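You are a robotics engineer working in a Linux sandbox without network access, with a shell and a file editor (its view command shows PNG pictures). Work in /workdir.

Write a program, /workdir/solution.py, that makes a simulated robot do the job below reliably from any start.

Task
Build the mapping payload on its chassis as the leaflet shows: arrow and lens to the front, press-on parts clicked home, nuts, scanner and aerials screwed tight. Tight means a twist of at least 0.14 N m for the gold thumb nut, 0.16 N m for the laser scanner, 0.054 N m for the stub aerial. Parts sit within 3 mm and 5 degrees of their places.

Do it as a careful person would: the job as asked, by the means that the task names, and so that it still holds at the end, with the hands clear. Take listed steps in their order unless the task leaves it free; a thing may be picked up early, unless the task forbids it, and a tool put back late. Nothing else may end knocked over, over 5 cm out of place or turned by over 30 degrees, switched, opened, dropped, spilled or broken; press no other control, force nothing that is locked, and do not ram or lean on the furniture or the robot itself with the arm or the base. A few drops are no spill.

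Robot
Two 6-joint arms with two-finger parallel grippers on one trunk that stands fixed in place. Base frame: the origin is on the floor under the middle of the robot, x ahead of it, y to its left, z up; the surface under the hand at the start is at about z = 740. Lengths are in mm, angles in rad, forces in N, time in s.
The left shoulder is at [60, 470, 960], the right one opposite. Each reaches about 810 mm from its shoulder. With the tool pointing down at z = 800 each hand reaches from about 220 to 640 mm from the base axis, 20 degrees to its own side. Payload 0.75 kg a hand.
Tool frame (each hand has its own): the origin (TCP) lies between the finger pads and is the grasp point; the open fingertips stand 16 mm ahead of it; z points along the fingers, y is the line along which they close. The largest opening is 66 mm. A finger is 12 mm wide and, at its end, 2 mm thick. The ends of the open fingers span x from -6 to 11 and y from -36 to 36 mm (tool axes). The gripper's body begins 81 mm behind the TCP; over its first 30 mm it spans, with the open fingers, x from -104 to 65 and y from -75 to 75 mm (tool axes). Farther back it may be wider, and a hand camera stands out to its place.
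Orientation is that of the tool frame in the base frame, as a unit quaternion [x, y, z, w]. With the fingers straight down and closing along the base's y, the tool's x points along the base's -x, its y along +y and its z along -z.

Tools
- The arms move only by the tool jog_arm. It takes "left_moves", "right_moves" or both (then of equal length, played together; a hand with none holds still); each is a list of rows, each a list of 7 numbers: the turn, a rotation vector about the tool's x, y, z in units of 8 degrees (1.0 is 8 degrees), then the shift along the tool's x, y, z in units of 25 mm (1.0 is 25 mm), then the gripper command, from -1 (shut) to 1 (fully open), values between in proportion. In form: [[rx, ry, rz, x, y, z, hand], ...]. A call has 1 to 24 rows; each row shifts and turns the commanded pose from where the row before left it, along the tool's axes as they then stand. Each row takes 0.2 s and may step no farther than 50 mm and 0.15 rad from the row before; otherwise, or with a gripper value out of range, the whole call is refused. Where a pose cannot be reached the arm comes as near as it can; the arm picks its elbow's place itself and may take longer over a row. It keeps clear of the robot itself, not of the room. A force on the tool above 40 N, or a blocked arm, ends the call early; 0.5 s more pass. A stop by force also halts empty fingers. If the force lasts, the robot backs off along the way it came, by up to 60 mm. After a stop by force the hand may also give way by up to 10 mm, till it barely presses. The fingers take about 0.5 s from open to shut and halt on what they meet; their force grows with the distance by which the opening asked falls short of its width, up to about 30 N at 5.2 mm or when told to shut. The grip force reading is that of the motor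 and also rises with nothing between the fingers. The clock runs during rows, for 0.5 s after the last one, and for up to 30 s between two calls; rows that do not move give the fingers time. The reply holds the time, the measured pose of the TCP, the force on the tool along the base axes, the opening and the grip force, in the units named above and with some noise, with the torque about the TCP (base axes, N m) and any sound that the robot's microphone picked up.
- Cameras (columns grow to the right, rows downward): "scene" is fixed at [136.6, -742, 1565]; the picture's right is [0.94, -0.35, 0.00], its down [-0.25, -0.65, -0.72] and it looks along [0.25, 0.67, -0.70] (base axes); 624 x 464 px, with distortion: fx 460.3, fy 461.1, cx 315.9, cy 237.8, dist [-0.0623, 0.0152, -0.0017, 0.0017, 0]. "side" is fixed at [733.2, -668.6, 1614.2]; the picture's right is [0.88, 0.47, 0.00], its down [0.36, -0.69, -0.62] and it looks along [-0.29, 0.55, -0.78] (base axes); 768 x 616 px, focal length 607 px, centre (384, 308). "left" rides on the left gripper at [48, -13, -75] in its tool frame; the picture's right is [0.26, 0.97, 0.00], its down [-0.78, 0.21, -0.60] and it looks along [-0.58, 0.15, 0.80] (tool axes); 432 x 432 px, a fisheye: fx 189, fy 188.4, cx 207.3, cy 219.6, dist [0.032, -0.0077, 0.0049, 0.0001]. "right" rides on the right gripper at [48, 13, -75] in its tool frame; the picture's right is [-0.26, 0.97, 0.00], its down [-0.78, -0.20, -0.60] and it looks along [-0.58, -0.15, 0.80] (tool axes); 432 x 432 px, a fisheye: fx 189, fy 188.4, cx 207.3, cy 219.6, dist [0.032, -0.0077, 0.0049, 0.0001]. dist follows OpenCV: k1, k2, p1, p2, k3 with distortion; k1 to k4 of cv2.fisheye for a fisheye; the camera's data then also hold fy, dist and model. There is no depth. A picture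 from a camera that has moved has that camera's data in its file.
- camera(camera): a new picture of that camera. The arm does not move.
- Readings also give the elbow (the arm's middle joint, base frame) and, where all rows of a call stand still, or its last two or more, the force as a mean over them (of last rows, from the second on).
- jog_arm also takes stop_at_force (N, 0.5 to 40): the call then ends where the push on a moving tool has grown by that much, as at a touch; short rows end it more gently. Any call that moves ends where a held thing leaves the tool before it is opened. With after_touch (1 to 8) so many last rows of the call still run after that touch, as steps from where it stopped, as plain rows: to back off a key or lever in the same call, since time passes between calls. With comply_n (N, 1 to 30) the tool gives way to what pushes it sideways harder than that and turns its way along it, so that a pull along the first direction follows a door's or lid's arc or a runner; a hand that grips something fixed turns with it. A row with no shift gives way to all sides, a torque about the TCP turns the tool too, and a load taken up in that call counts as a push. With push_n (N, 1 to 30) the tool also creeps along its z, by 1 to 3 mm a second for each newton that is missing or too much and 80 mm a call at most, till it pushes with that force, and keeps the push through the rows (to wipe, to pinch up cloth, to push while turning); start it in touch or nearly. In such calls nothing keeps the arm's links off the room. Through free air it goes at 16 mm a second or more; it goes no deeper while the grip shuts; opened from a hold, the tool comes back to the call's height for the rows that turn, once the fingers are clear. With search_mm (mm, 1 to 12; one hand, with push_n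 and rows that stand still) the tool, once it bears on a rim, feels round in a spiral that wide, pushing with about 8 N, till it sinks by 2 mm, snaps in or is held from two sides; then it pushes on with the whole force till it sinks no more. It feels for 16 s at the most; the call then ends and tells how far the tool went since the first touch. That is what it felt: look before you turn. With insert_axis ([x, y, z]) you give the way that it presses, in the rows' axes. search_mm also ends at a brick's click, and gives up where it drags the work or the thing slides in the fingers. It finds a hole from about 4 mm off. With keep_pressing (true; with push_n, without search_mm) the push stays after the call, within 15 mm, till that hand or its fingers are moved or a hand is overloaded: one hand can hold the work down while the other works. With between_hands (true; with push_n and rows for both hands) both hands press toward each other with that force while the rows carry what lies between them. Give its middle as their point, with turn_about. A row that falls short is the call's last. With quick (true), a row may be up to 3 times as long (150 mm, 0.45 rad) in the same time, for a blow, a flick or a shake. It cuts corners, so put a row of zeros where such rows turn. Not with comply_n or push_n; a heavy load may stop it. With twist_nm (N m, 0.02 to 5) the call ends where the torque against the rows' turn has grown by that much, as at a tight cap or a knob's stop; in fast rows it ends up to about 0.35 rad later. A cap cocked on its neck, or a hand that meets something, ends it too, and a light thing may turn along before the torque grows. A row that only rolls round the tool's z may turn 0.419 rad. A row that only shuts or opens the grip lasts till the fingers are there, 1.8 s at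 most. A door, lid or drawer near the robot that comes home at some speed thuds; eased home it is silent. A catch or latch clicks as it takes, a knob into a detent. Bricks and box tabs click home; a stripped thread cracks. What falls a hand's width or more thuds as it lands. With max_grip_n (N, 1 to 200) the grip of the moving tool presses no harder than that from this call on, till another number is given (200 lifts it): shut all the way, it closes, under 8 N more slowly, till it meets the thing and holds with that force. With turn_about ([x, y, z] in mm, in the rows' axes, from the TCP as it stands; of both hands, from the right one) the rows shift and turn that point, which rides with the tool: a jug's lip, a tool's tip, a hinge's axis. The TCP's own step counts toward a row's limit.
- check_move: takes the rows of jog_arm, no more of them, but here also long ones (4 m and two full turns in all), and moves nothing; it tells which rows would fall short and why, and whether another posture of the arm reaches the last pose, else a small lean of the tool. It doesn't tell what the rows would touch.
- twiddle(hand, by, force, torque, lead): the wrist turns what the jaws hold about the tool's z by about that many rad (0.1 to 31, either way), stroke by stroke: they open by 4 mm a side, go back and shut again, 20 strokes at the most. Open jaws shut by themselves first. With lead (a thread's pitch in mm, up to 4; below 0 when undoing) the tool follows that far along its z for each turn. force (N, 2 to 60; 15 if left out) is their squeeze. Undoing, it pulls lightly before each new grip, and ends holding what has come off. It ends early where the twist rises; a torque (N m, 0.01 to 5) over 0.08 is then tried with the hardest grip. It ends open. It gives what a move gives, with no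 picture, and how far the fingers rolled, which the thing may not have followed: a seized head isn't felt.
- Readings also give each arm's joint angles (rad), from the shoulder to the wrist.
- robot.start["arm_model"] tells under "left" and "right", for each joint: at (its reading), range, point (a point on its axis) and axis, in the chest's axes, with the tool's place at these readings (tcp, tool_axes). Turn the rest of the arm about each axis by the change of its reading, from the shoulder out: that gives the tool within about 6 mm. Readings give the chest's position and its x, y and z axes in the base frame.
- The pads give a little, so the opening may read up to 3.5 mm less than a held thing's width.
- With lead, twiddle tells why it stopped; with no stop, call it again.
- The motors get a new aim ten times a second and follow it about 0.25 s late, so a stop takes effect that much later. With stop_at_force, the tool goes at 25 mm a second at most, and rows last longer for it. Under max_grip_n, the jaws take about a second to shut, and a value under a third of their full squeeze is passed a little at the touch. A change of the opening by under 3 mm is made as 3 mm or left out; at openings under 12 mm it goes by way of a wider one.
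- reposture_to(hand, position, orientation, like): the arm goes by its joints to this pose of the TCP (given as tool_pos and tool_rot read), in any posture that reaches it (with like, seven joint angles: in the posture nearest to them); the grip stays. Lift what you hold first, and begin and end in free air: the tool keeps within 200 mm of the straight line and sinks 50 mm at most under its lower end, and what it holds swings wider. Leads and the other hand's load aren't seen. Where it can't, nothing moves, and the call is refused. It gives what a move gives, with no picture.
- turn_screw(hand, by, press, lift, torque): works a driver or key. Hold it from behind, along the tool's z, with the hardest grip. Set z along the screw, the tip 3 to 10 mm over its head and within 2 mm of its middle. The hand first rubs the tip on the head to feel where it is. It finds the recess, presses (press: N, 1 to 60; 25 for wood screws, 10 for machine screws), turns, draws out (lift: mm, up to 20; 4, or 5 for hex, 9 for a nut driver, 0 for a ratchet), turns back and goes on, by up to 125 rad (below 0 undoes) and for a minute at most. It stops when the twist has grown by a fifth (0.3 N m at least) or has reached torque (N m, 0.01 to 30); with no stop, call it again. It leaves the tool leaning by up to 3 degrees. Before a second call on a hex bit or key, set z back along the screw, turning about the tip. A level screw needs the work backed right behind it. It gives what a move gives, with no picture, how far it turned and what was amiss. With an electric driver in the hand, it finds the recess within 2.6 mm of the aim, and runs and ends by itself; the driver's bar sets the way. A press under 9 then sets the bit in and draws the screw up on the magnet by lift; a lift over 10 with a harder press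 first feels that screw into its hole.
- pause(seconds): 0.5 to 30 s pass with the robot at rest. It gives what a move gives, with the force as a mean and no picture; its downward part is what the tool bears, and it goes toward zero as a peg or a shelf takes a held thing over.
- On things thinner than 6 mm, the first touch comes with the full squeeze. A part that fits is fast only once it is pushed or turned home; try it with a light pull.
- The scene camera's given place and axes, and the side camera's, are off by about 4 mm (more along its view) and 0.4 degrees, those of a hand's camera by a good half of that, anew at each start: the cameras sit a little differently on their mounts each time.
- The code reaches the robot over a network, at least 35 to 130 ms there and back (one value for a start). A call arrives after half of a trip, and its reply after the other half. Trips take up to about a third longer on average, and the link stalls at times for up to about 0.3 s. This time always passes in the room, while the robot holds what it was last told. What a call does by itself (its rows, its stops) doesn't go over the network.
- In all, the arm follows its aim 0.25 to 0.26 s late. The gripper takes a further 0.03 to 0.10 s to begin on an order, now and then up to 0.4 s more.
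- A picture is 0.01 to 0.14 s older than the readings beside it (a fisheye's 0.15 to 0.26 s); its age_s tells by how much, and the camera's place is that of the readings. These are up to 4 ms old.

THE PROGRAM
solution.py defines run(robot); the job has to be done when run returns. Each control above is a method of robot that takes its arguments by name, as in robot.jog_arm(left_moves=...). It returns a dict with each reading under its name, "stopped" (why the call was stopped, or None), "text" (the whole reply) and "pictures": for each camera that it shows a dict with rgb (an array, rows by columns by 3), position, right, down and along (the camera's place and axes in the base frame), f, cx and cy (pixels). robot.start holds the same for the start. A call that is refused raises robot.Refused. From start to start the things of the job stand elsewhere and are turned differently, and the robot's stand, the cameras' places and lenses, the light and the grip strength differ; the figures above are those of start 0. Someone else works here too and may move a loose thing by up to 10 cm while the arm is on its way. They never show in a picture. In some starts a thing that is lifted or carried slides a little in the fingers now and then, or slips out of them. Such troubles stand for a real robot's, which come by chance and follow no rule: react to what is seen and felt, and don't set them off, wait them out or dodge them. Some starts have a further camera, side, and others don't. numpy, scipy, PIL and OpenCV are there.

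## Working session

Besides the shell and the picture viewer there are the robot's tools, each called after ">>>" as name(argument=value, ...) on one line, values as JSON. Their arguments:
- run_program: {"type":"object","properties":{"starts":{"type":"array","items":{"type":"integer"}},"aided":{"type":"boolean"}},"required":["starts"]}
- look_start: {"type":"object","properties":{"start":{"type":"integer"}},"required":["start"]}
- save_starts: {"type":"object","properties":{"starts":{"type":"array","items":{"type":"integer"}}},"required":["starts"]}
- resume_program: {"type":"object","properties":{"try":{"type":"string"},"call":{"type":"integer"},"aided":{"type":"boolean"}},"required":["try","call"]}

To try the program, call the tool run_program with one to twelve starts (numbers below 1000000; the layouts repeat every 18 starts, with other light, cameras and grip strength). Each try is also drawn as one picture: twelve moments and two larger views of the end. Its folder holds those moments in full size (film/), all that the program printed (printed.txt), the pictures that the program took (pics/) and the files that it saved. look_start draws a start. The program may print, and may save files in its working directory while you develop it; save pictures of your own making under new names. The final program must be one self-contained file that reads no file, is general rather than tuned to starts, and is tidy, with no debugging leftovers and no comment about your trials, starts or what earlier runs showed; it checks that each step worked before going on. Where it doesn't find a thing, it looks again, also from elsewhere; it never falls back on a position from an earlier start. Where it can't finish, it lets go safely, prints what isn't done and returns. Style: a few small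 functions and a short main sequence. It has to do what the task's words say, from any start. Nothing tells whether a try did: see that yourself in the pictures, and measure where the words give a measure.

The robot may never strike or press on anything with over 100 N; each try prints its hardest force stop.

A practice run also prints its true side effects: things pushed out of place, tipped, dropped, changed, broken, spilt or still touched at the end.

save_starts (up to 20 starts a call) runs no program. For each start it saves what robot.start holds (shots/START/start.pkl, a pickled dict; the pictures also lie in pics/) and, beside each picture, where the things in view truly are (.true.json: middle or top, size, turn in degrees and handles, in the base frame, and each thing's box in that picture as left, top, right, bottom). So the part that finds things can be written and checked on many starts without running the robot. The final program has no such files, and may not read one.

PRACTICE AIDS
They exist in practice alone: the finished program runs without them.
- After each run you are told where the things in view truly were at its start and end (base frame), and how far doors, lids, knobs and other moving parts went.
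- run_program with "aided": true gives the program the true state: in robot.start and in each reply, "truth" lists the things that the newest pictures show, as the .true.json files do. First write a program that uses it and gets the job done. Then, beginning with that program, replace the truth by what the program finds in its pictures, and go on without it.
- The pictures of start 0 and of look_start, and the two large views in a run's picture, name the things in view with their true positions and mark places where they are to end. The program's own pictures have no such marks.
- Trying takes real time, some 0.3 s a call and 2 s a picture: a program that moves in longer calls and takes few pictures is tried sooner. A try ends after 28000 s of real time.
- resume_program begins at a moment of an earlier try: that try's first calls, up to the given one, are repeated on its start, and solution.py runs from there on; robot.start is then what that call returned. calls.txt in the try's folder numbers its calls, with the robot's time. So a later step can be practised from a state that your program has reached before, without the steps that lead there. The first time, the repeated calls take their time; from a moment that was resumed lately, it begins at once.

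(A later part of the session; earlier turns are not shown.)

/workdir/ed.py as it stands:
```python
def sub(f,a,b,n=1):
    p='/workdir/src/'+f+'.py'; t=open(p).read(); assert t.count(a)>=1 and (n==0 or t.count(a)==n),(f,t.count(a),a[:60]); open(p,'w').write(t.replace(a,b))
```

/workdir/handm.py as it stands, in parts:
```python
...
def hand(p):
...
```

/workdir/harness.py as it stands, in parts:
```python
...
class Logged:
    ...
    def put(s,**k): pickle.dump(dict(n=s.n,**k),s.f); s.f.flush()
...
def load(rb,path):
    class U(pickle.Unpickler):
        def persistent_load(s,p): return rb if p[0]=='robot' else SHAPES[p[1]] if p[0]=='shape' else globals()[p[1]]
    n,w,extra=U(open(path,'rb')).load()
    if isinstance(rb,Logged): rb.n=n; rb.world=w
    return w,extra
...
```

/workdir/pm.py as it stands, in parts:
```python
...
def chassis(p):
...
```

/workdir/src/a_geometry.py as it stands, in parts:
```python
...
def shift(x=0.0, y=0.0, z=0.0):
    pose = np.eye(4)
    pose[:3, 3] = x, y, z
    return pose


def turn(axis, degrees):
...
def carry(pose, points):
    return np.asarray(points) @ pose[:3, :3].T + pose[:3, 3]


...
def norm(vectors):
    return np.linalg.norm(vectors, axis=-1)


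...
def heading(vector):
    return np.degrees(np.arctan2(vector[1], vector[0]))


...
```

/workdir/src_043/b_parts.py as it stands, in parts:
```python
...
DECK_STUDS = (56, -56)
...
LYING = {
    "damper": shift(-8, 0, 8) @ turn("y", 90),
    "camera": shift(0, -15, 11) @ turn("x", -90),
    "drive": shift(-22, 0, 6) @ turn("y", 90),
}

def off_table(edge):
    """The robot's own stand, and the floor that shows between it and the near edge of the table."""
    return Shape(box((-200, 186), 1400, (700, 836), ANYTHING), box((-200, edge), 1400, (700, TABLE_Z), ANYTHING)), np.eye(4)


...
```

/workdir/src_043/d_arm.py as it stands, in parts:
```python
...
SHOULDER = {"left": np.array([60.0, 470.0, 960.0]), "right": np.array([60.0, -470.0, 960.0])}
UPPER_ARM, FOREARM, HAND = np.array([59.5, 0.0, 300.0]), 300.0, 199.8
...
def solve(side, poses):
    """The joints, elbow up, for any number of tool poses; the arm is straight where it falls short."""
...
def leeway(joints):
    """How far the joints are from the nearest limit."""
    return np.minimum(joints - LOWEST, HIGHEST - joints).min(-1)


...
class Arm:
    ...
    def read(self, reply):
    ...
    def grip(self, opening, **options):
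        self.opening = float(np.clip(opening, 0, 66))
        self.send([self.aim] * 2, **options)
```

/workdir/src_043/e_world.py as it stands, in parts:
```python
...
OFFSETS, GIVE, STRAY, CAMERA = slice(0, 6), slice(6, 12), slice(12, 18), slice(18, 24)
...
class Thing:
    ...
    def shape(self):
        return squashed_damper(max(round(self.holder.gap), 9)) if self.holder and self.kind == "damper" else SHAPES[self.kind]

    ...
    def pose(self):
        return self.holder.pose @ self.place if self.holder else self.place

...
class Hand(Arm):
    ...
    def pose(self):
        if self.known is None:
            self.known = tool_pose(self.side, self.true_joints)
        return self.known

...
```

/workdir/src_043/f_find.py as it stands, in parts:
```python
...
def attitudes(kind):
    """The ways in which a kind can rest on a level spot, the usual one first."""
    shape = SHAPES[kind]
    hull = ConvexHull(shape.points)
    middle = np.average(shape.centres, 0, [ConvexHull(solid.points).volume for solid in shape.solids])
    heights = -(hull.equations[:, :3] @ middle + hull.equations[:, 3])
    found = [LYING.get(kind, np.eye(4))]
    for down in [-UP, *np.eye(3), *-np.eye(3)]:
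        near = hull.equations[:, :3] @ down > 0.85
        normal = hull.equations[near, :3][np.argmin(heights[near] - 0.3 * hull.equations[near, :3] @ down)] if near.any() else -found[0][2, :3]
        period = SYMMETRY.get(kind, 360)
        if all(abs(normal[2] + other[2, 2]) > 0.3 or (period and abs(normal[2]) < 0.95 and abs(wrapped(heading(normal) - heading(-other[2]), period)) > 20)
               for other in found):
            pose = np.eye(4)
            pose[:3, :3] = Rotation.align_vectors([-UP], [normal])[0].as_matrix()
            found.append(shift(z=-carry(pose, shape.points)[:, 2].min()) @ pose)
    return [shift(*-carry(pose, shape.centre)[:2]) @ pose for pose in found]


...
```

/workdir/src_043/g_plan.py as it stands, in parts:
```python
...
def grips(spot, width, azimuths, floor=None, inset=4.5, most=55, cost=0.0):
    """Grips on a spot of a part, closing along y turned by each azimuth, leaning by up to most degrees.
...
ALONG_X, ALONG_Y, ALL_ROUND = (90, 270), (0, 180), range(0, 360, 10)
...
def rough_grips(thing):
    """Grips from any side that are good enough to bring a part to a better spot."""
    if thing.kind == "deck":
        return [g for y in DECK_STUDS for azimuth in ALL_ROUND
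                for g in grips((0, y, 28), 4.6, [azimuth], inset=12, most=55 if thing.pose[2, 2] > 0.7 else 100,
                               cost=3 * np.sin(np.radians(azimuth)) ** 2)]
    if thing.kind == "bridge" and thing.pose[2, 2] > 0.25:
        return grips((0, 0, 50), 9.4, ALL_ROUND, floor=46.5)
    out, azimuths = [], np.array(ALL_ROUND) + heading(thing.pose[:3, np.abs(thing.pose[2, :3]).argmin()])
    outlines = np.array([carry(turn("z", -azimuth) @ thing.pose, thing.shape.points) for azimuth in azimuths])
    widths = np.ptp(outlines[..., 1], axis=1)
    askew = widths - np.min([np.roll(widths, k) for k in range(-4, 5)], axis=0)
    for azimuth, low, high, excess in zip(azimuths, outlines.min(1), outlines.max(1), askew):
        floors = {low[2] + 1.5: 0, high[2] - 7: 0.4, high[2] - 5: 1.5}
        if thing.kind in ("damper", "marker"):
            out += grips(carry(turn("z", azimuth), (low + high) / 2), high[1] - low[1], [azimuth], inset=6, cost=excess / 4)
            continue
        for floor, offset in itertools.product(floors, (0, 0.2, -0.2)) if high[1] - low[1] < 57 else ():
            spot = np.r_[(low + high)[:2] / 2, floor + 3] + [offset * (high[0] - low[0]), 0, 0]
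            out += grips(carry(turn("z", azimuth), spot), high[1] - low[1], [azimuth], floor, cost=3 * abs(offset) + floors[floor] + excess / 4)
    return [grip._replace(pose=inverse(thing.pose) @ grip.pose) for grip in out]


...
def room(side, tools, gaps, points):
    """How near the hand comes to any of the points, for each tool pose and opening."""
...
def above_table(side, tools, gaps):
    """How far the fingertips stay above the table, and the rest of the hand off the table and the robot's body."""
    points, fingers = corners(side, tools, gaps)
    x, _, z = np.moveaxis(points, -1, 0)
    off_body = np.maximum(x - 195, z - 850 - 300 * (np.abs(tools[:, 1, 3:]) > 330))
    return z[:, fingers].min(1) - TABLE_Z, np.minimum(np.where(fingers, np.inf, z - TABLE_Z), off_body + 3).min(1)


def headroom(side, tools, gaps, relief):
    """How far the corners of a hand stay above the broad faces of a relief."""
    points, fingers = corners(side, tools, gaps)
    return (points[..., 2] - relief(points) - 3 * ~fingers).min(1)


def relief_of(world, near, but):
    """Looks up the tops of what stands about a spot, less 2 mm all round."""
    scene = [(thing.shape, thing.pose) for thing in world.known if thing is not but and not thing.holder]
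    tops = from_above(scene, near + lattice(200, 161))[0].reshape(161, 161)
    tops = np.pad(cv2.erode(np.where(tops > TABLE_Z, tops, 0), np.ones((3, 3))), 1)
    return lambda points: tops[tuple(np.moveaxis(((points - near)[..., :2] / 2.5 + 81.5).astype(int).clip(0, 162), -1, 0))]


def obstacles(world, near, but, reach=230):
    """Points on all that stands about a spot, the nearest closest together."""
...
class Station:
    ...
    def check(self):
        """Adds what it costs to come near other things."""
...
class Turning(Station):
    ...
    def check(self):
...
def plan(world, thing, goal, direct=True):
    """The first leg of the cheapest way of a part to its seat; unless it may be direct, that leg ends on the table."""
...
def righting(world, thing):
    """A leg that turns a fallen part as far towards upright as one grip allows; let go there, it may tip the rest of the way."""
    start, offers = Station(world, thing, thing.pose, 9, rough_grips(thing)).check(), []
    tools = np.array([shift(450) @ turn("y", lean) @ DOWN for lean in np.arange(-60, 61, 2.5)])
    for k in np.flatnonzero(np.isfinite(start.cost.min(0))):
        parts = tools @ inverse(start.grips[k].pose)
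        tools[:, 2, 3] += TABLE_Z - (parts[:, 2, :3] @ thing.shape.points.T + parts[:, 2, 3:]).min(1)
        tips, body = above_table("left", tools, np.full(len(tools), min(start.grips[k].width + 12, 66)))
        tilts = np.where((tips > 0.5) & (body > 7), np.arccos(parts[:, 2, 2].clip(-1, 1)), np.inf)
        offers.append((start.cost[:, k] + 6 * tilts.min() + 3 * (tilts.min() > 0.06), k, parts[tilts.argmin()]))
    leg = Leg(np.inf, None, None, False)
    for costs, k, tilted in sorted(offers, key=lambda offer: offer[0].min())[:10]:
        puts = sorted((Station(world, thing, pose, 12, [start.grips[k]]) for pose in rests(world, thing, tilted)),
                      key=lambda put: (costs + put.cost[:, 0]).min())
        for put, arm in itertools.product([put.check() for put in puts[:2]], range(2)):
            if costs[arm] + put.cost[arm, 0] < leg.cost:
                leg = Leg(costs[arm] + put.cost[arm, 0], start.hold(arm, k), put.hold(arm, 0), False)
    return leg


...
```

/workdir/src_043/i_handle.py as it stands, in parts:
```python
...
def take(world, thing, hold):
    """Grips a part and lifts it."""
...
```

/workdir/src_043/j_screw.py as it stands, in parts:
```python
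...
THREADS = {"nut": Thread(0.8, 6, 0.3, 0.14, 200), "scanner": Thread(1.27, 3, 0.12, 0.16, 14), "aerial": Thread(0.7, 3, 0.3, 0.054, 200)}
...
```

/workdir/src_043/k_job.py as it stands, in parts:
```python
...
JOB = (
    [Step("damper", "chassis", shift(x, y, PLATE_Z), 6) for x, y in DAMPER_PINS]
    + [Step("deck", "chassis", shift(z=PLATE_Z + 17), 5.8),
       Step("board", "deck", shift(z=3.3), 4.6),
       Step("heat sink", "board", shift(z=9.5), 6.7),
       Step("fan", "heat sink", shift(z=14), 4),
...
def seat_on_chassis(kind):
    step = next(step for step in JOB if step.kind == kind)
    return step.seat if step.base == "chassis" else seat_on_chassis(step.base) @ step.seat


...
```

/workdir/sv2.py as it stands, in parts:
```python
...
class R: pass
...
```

```bash
cd /workdir && python3 - <<'E'
from ed import sub
sub('b_parts','''def off_table(edge):''','''# A part that has fallen on its back may rest aslant.
ASLANT = {"bridge": [shift(z=51.2) @ turn("y", 159)]}


def off_table(edge):''')
s=open('src/b_parts.py').read().replace('}\n\n\n# A part that has fallen','}\n\n# A part that has fallen'); open('src/b_parts.py','w').write(s)
sub('f_find','''    middle = np.average(shape.centres, 0, [ConvexHull(solid.points).volume for solid in shape.solids])
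    heights = -(hull.equations[:, :3] @ middle + hull.equations[:, 3])
    found = [LYING.get(kind, np.eye(4))]
''','''    heights = -(hull.equations[:, :3] @ shape.balance + hull.equations[:, 3])
    found = [LYING.get(kind, np.eye(4)), *ASLANT.get(kind, ())]
''')
sub('g_plan','''    out, azimuths = [], np.array''','''    if thing.kind == "bridge" and thing.pose[2, 2] < -0.25:
        return [g for y in DECK_STUDS for g in grips((0, y, 15), 14.3, ALONG_Y, most=175)]
    out, azimuths = [], np.array''')
sub('g_plan','''            out += grips(carry(turn("z", azimuth), (low + high) / 2), high[1] - low[1], [azimuth], inset=6, cost=excess / 4)
''','''            for inset, cost in ((6, 0), (3, 14), (0, 34), (-2, 60)):
                out += grips(carry(turn("z", azimuth), (low + high) / 2), high[1] - low[1], [azimuth], inset=inset, cost=cost + excess / 4)
''')
sub('g_plan','''        tilts = np.where((tips > 0.5) & (body > 7), np.arccos(parts[:, 2, 2].clip(-1, 1)), np.inf)
''','''        tilts, heights = np.arccos(parts[:, 2, 2].clip(-1, 1)), (parts[:, 2, :3] @ (thing.shape.balance - thing.shape.points).T).max(1)
        tipping_back = (np.gradient(heights) * np.gradient(tilts) < 0) & (tilts > 0.06)
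        tilts = np.where((tips > 0.5) & (body > 7), tilts + tipping_back, np.inf)
''')
E
cat > r6.py <<'E'
from sv2 import *
def lean(T): return np.degrees(np.arccos(-T[2,2]))
def chain(w,x,step):
    g=(Turning if step.kind in THREADS else Station)(w,x,w.chassis.pose@seat_on_chassis(step.kind) if step.kind!='damper' else w.chassis.pose@step.seat,8).check()
    for _ in range(5):
        t=time.time(); leg=plan(w,x,g); how='plan'
        if not np.isfinite(leg.cost) and x.pose[2,2]<0.9: leg=righting(w,x); how='right'
        if not np.isfinite(leg.cost): print('  none',time.time()-t); return
        print('  %s %.1f %s lean %.0f>%.0f tilt %.0f>%.0f at %s gripcost %.0f %.1fs'%(how,leg.cost,leg.take.hand.side,lean(leg.take.part@leg.take.grip.pose),lean(leg.put.part@leg.put.grip.pose),180-lean(x.pose),180-lean(leg.put.part),leg.put.part[:3,3],leg.take.grip.cost,time.time()-t))
        if leg.last: return
        x.place=leg.put.part
if __name__=='__main__':
    w,ex=load(R(),'runs/046_start213/ck_stock.pkl'); b=[t for t in w.things if t.kind=='bridge'][0]
    for yaw in (-17,163,60,110):
        b.place=shift(392,-268,740)@turn('z',yaw)@attitudes('bridge')[1]; print('bridge',yaw); chain(w,b,JOB[10])
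    w,ex=load(R(),'runs/047_start212/ck_stock.pkl'); x=[t for t in w.things if t.kind=='damper'][0]; print(x.pose)
    chain(w,x,JOB[3])
E
python3 r6.py
```

```text
bridge -17
  right 13.0 right lean 49>40 tilt 159>70 at [ 580.   -324.9   748.03] gripcost 0 1.0s
  right 1.0 right lean 26>50 tilt 70>0 at [ 260. -140.  740.] gripcost 0 1.0s
  plan 0.4 right lean 15>15 tilt 0>0 at [452.16 -49.36 786.43] gripcost 0 0.0s
bridge 163
  right 11.9 right lean 44>45 tilt 159>70 at [ 567.55 -278.43  748.03] gripcost 0 0.9s
  right 1.1 right lean 33>50 tilt 70>0 at [ 580. -300.  740.] gripcost 0 1.1s
  plan 0.3 right lean 15>15 tilt 0>0 at [452.16 -49.36 786.43] gripcost 0 0.0s
bridge 60
  right 12.1 right lean 39>50 tilt 159>70 at [ 567.55 -278.43  748.03] gripcost 0 1.0s
  right 1.1 right lean 33>50 tilt 70>0 at [ 580. -300.  740.] gripcost 0 1.1s
  plan 0.3 right lean 15>15 tilt 0>0 at [452.16 -49.36 786.43] gripcost 0 0.0s
bridge 110
  right 12.0 right lean 54>35 tilt 159>70 at [284.9  -80.   748.03] gripcost 0 1.0s
  none 0.23451733589172363
[[  0.     0.99  -0.14 642.37]
 [  0.    -0.14  -0.99  14.42]
 [ -1.     0.    -0.   747.98]
 [  0.     0.     0.     1.  ]]
  none 0.7029716968536377
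```

```bash
cd /workdir && cat > r1.py <<'E'
from sv2 import *
def lean(T): return np.degrees(np.arccos(-T[2,2]))
w,ex=load(R(),'runs/047_start212/ck_stock.pkl'); x=[t for t in w.things if t.kind=='damper'][0]
c=x.centre; print(c)
pts,rel=obstacles(w,c,x),relief_of(w,c,x)
for h in w.hands:
    for inset in (6,3,0,-2,-5):
        gs=grips(c,16,range(0,360,5),inset=inset,most=65); T=np.array([g.pose for g in gs]); J=solve(h.side,T)-h.errors[OFFSETS]
        ok=(norm(T[:,:3,3]-HAND*T[:,:3,2]-SHOULDER[h.side])<606); G=np.full(len(T),25.); tips,body=above_table(h.side,T,G)
        sp=np.where(ok&(body>3),leeway(J),-9)
        for k in np.argsort(-sp)[:3]:
            P=h.side,T[k:k+1],G[:1]
            print(h.side,inset,'spare %.3f lean %.0f az %.0f body %.0f room %.1f head %.1f'%(sp[k],lean(T[k]),heading(T[k][:3,2]),body[k],room(*P,pts)[0],headroom(*P,rel)[0]),J[k])
E
python3 r1.py
```

```text
[640.93   3.94 747.96]
left 6 spare -0.086 lean 55 az -40 body 8 room -13.6 head -20.8 [-0.67  1.26  0.76 -0.11  0.17  0.14]
left 6 spare -0.088 lean 55 az -35 body 8 room -10.4 head -20.8 [-0.7   1.26  0.75  0.39  0.18 -0.42]
left 6 spare -0.093 lean 55 az -45 body 8 room -11.2 head -20.8 [-0.65  1.26  0.74 -0.54  0.21  0.63]
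left 3 spare -0.068 lean 55 az -40 body 10 room -12.4 head -19.1 [-0.67  1.24  0.79 -0.12  0.16  0.16]
left 3 spare -0.071 lean 55 az -35 body 10 room -10.4 head -21.0 [-0.7   1.24  0.78  0.42  0.17 -0.45]
left 3 spare -0.075 lean 55 az -45 body 10 room -8.5 head -19.1 [-0.65  1.25  0.77 -0.57  0.2   0.66]
left 0 spare -0.054 lean 55 az -35 body 12 room -8.5 head -19.2 [-0.7   1.22  0.81  0.45  0.16 -0.48]
left 0 spare -0.056 lean 55 az -40 body 12 room -9.7 head -17.3 [-0.67  1.22  0.82 -0.14  0.14  0.17]
left 0 spare -0.058 lean 55 az -45 body 12 room -7.6 head -17.3 [-0.64  1.23  0.8  -0.61  0.19  0.7 ]
left -2 spare -0.046 lean 55 az -35 body 13 room -7.4 head -16.2 [-0.7   1.21  0.83  0.47  0.15 -0.5 ]
left -2 spare -0.047 lean 55 az -45 body 13 room -5.7 head -16.2 [-0.64  1.22  0.82 -0.64  0.19  0.73]
left -2 spare -0.053 lean 55 az -30 body 13 room -1.4 head -16.2 [-0.72  1.22  0.81  0.81  0.22 -0.89]
left -5 spare -0.030 lean 60 az -30 body 4 room -4.4 head -25.0 [-0.73  1.2   0.91  1.62  0.17 -1.7 ]
left -5 spare -0.031 lean 55 az -45 body 15 room -3.0 head -14.5 [-0.64  1.2   0.85 -0.68  0.18  0.77]
left -5 spare -0.037 lean 55 az -30 body 15 room -1.4 head -14.5 [-0.73  1.21  0.84  0.85  0.22 -0.94]
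right 6 spare -0.113 lean 55 az 40 body 8 room -7.4 head -20.7 [ 0.66  1.28  0.7   0.13  0.19 -0.07]
right 6 spare -0.117 lean 55 az 35 body 8 room -2.2 head -20.7 [ 0.69  1.29  0.69 -0.29  0.21  0.41]
right 6 spare -0.120 lean 55 az 45 body 8 room -13.4 head -20.7 [ 0.64  1.29  0.68  0.52  0.23 -0.51]
right 3 spare -0.094 lean 55 az 40 body 10 room -7.4 head -19.0 [ 0.66  1.26  0.73  0.14  0.18 -0.08]
right 3 spare -0.097 lean 55 az 35 body 10 room -2.8 head -19.0 [ 0.69  1.27  0.72 -0.32  0.2   0.44]
right 3 spare -0.100 lean 55 az 45 body 10 room -13.6 head -19.0 [ 0.64  1.27  0.72  0.55  0.21 -0.55]
right 0 spare -0.075 lean 55 az 40 body 12 room -7.4 head -17.3 [ 0.66  1.25  0.76  0.14  0.16 -0.08]
right 0 spare -0.079 lean 55 az 35 body 12 room -1.1 head -17.3 [ 0.69  1.25  0.76 -0.35  0.18  0.47]
right 0 spare -0.082 lean 55 az 45 body 12 room -13.6 head -17.3 [ 0.63  1.25  0.75  0.59  0.2  -0.58]
right -2 spare -0.064 lean 55 az 40 body 13 room -7.4 head -16.1 [ 0.66  1.23  0.78  0.15  0.15 -0.09]
right -2 spare -0.067 lean 55 az 35 body 13 room -0.2 head -16.1 [ 0.69  1.24  0.78 -0.37  0.17  0.49]
right -2 spare -0.070 lean 55 az 45 body 13 room -13.4 head -16.1 [ 0.63  1.24  0.77  0.61  0.19 -0.6 ]
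right -5 spare -0.050 lean 55 az 35 body 15 room 1.6 head -14.4 [ 0.69  1.22  0.81 -0.4   0.16  0.52]
right -5 spare -0.051 lean 60 az 30 body 4 room -4.4 head -25.0 [ 0.72  1.22  0.86 -1.39  0.17  1.56]
right -5 spare -0.052 lean 55 az 45 body 15 room -13.4 head -14.4 [ 0.63  1.22  0.8   0.64  0.18 -0.64]
```

```bash
cd /workdir && ls && wc -l src/*.py && diff -r src_043 src | head -200
```

```text
a1.py
a2.py
a3.py
an0.py
at.py
base0.py
build.py
dev.py
dims
dims_mount_left.npy
dims_mount_right.npy
e1.py
e10.py
e11.py
e12.py
e13.py
e14.py
e2.py
e3.py
e4.py
e5.py
e6.py
e7.py
e8.py
e9.py
ed.py
el.py
ends.py
fitall.py
fv.py
g1.py
g2.py
g3.py
g4.py
g5.py
g6.py
g7.py
geo.py
handm.py
harness.py
jl.py
jl2.py
k1.pkl
k1.py
k2.py
lagplot.py
leaf.py
leaf2.py
lg.py
ms.py
mv.py
nt.sh
p1.py
p2.py
p3.py
p38.py
p39.py
p40.py
p41.py
p42.py
p43.py
p44.py
p45.py
pics
pl.py
plall.sh
plot.py
pm.py
pp.py
pv.py
q.py
q10.py
q11.py
q2.py
q3.py
q4.py
q5.py
q6.py
q7.py
q8.py
q9.py
r1.py
r2.py
r3.py
r4.py
r5.py
r6.py
rep.py
runs
shots
show.py
show1.py
sol_045.py
solution.py
src
src_029
src_033
src_037
src_041
src_043
st.py
start0
sv.py
sv2.py
sv3.py
sv4.py
svall.sh
sz.py
t1.py
t10.py
t11.py
t12.py
t13.py
t2.py
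t3.py
t4.py
t5.py
t6.py
t7.py
t8.py
t9.py
ts.py
tsall.sh
v
wo.py
   208 src/a_geometry.py
   163 src/b_parts.py
   195 src/c_camera.py
   194 src/d_arm.py
   282 src/e_world.py
   263 src/f_find.py
   359 src/g_plan.py
   212 src/h_skills.py
   301 src/i_handle.py
    89 src/j_screw.py
   166 src/k_job.py
  2432 total
diff -r src_043/a_geometry.py src/a_geometry.py
167a168,172
>     def balance(self):
>         """The centre of mass, about."""
>         return np.average(self.centres, 0, [ConvexHull(solid.points).volume for solid in self.solids])
> 
>     @functools.cached_property
diff -r src_043/b_parts.py src/b_parts.py
115a116,118
> # A part that has fallen on its back may rest aslant.
> ASLANT = {"bridge": [shift(z=51.2) @ turn("y", 159)]}
> 
diff -r src_043/f_find.py src/f_find.py
103,105c103,104
<     middle = np.average(shape.centres, 0, [ConvexHull(solid.points).volume for solid in shape.solids])
<     heights = -(hull.equations[:, :3] @ middle + hull.equations[:, 3])
<     found = [LYING.get(kind, np.eye(4))]
---
>     heights = -(hull.equations[:, :3] @ shape.balance + hull.equations[:, 3])
>     found = [LYING.get(kind, np.eye(4)), *ASLANT.get(kind, ())]
diff -r src_043/g_plan.py src/g_plan.py
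52a53,54
>     if thing.kind == "bridge" and thing.pose[2, 2] < -0.25:
>         return [g for y in DECK_STUDS for g in grips((0, y, 15), 14.3, ALONG_Y, most=175)]
60c62,63
<             out += grips(carry(turn("z", azimuth), (low + high) / 2), high[1] - low[1], [azimuth], inset=6, cost=excess / 4)
---
>             for inset, cost in ((6, 0), (3, 14), (0, 34), (-2, 60)):
>                 out += grips(carry(turn("z", azimuth), (low + high) / 2), high[1] - low[1], [azimuth], inset=inset, cost=cost + excess / 4)
322c325,327
<         tilts = np.where((tips > 0.5) & (body > 7), np.arccos(parts[:, 2, 2].clip(-1, 1)), np.inf)
---
>         tilts, heights = np.arccos(parts[:, 2, 2].clip(-1, 1)), (parts[:, 2, :3] @ (thing.shape.balance - thing.shape.points).T).max(1)
>         tipping_back = (np.gradient(heights) * np.gradient(tilts) < 0) & (tilts > 0.06)
>         tilts = np.where((tips > 0.5) & (body > 7), tilts + tipping_back, np.inf)
```

```bash
cd /workdir && cat src/k_job.py
```

```text
# ----------------------------------------------------------------------------
# The job: each part, what it goes on, its seat there, and how far above the seat it meets the rim
# ----------------------------------------------------------------------------

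Step = collections.namedtuple("Step", "kind base seat rim")
JOB = (
    [Step("damper", "chassis", shift(x, y, PLATE_Z), 6) for x, y in DAMPER_PINS]
    + [Step("deck", "chassis", shift(z=PLATE_Z + 17), 5.8),
       Step("board", "deck", shift(z=3.3), 4.6),
       Step("heat sink", "board", shift(z=9.5), 6.7),
       Step("fan", "heat sink", shift(z=14), 4),
       Step("camera", "deck", shift(0, -78, 3.3), 4.5),
       Step("motion sensor", "deck", shift(0, 79, 3.3), 4.5),
       Step("bridge", "deck", shift(z=3.3), 58.6)]
    + [Step("nut", "bridge", shift(0, y, 46), 13) for y in DECK_STUDS]
    + [Step("scanner", "bridge", shift(z=46), 7.5),
       Step("drive", "chassis", shift(-54, 0, PLATE_Z), 11.7)]
    + [Step("marker", "chassis", shift(x, y, PLATE_Z + height), 6) for x, y, height in POSTS]
    + [Step("aerial", "chassis", shift(x, y, PLATE_Z + 3.7), 7.3) for x, y in AERIAL_STUDS])


def misfit(fitting):
    """How far the released part is seen to be off its seat at the worst, sideways and upward."""
    thing, seat = fitting.thing, fitting.base.pose @ fitting.seat
    points = thing.shape.points * ([1, 1, 1] if SYMMETRY.get(thing.kind, 360) else [0, 0, 1])
    misses = carry(thing.pose, points) - carry(seat, points)
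    note(fitting.world, "misfit", norm(misses[:, :2]).max(), misses[:, 2].max(), truly(fitting.world, thing))
    return norm(misses[:, :2]).max(), misses[:, 2].max()


def press(fitting):
    """Presses a part that is in its opening home, lets go, and sees to it that it sits."""
    world, thing, hand = fitting.world, fitting.thing, fitting.hand
    clicking, rolling = thing.kind in CLICKING, thing.kind == "marker"
    force_home(world, hand, thing.pose[:3, 3], 24 if rolling else 15 * clicking, 1, 2.8 if rolling else 9)
    if rolling and not fitting.snapped:
        raise Setback(f"the {thing.kind} does not click")
    let_go(world, hand)
    seen = fitting.look()
    across, up = misfit(fitting)
    if not (clicking and fitting.snapped) and (seen < 0.25 or across > 4.5 or (up > 6 and not clicking)):
        raise Setback(f"the {thing.kind} is not on its seat")
    if clicking and not fitting.snapped:
        push_on(world, thing, 33, 1)
    for part in reversed([part for part in world.built if part.kind in CLICKING]):
        if world.clicks < 0:
            push_on(world, part, 24, 0)
    if clicking and not fitting.snapped:
        raise Setback(f"the {thing.kind} is not yet home")


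def in_opening(thing, seat, rim):
    """Whether a part already stands in its opening, the right way round; one that was screwed on is given more doubt."""
    misses = np.array([difference(seat @ variant, thing.pose) for variant in variants(thing.kind)]) / (2.2 if thing.turns > 0.5 else 1)
    return norm(misses[0, :2]) < 3.5 and -3 < misses[0, 2] < min(rim, 9) and norm(misses[:, 3:]).min() < 0.2


def base_of(world, step):
    return next(part for part in world.things if part.kind == step.base)


def install(world, thing, step):
    base = base_of(world, step)
    locate(world, thing)
    goal = (Turning if step.kind in THREADS else Station)(world, thing, base.pose @ step.seat, 8).check()
    placed = step.kind not in LOOSE_FITS and in_opening(thing, goal.pose, step.rim)
    hold = goal.hold(*lowest(goal.cost)) if placed else bring(world, thing, goal)
    if placed:
        grasp(world, thing, hold, 8)
    fitting = Fitting(world, thing, base, step.seat @ inverse(goal.pose) @ hold.part, step.rim)
    if not placed:
        thing.turns = 0.0
        fitting.enter()
    if step.kind in THREADS:
        screw(fitting, hold)
    else:
        press(fitting)
    world.attach(thing, base, fitting.seat, spread(0.5, 0.6, 0.4, 0.4))
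    world.built.append(thing)
    fitting.look()


def recover(world):
    """Frees both hands: what they hold goes back on the table."""
    for hand in world.hands:
        for _ in range(3):
                if not hand.load and hand.opening == 0 and hand.gap > 1.5:
                    hand.grip(hand.gap + 12, max_grip_n=200)
                if not parked(hand):
                    glide(hand, shift(z=np.clip(950 - hand.pose[2, 3], 0, 70)) @ hand.pose, free=False)
                if hand.load:
                    look(world, hand, hand.load)
                    put_aside(world, hand)
                break


def seat_on_chassis(kind):
    step = next(step for step in JOB if step.kind == kind)
    return step.seat if step.base == "chassis" else seat_on_chassis(step.base) @ step.seat


def hemmed_in(world, thing):
    """Whether a low part lies behind the chassis, where the hands will not get at it past the payload."""
    x, y, z = carry(inverse(world.chassis.pose), thing.centre)
    return not thing.lost and thing.kind in GRIPS and thing.kind != "damper" and x > 70 and abs(y) < 150 and z < 20


def fetch(world, thing):
    """Brings a part that is hard to get at to an open spot."""
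    locate(world, thing)
    leg = next_leg(world, thing, Station(world, thing, world.chassis.pose @ seat_on_chassis(thing.kind), 8), direct=False)
    note(world, "PLAN room", thing.kind, leg.cost, leg.take.hand.side, (leg.take.part @ leg.take.grip.pose)[:3, 2], leg.put.part[:3, 3])
    if 8 < leg.cost < np.inf:
        take(world, thing, leg.take)
        set_down(world, thing, leg.put)


def attempt(action, world, thing, *details):
    """Does something with a part and tells whether that worked; if not, the hands are freed for another try."""
    try:
        action(world, thing, *details)
        return True
    except Exception as setback:
        note(world, "SETBACK", setback, "" if isinstance(setback, Setback) else traceback.format_exc()[-900:])
        print(f"Setback: {setback}.")
    thing.setbacks += 1
    recover(world)
    return False


def make_room(world):
    """Clears the low parts from behind the chassis, before the payload hides them."""
    for thing in world.things * 2:
        if hemmed_in(world, thing):
            attempt(fetch, world, thing)


def part_for(world, step):
    """The loose part nearest to a seat; one that gives trouble makes way for its like, unless it is on that seat."""
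    seat = (base_of(world, step).pose @ step.seat)[:2, 3]
    ways = {part: norm(part.centre[:2] - seat) for part in world.things if part.kind == step.kind and part not in world.built}
    return min(ways, key=lambda part: ways[part] + 200 * (part.setbacks // 3) * (ways[part] > 10))


def build(world, step):
    """Builds one part in, with several tries; tells whether that worked."""
    for hand in world.hands:
        hand.clicks = 0
    return any(attempt(install, world, part_for(world, step), step) for _ in range(12))


def run(robot):
    world, left = World(robot), list(JOB)
    try:
        get_bearings(world)
        make_room(world)
        while left and build(world, left[0]):
            left.pop(0)
    except Exception as setback:
        print(f"Stopped: {setback}.")
    recover(world)
    for hand in world.hands:
            park(world, hand)
    print("Not built in: " + ", ".join(step.kind for step in left) + "." if left else "The payload is built.")
```

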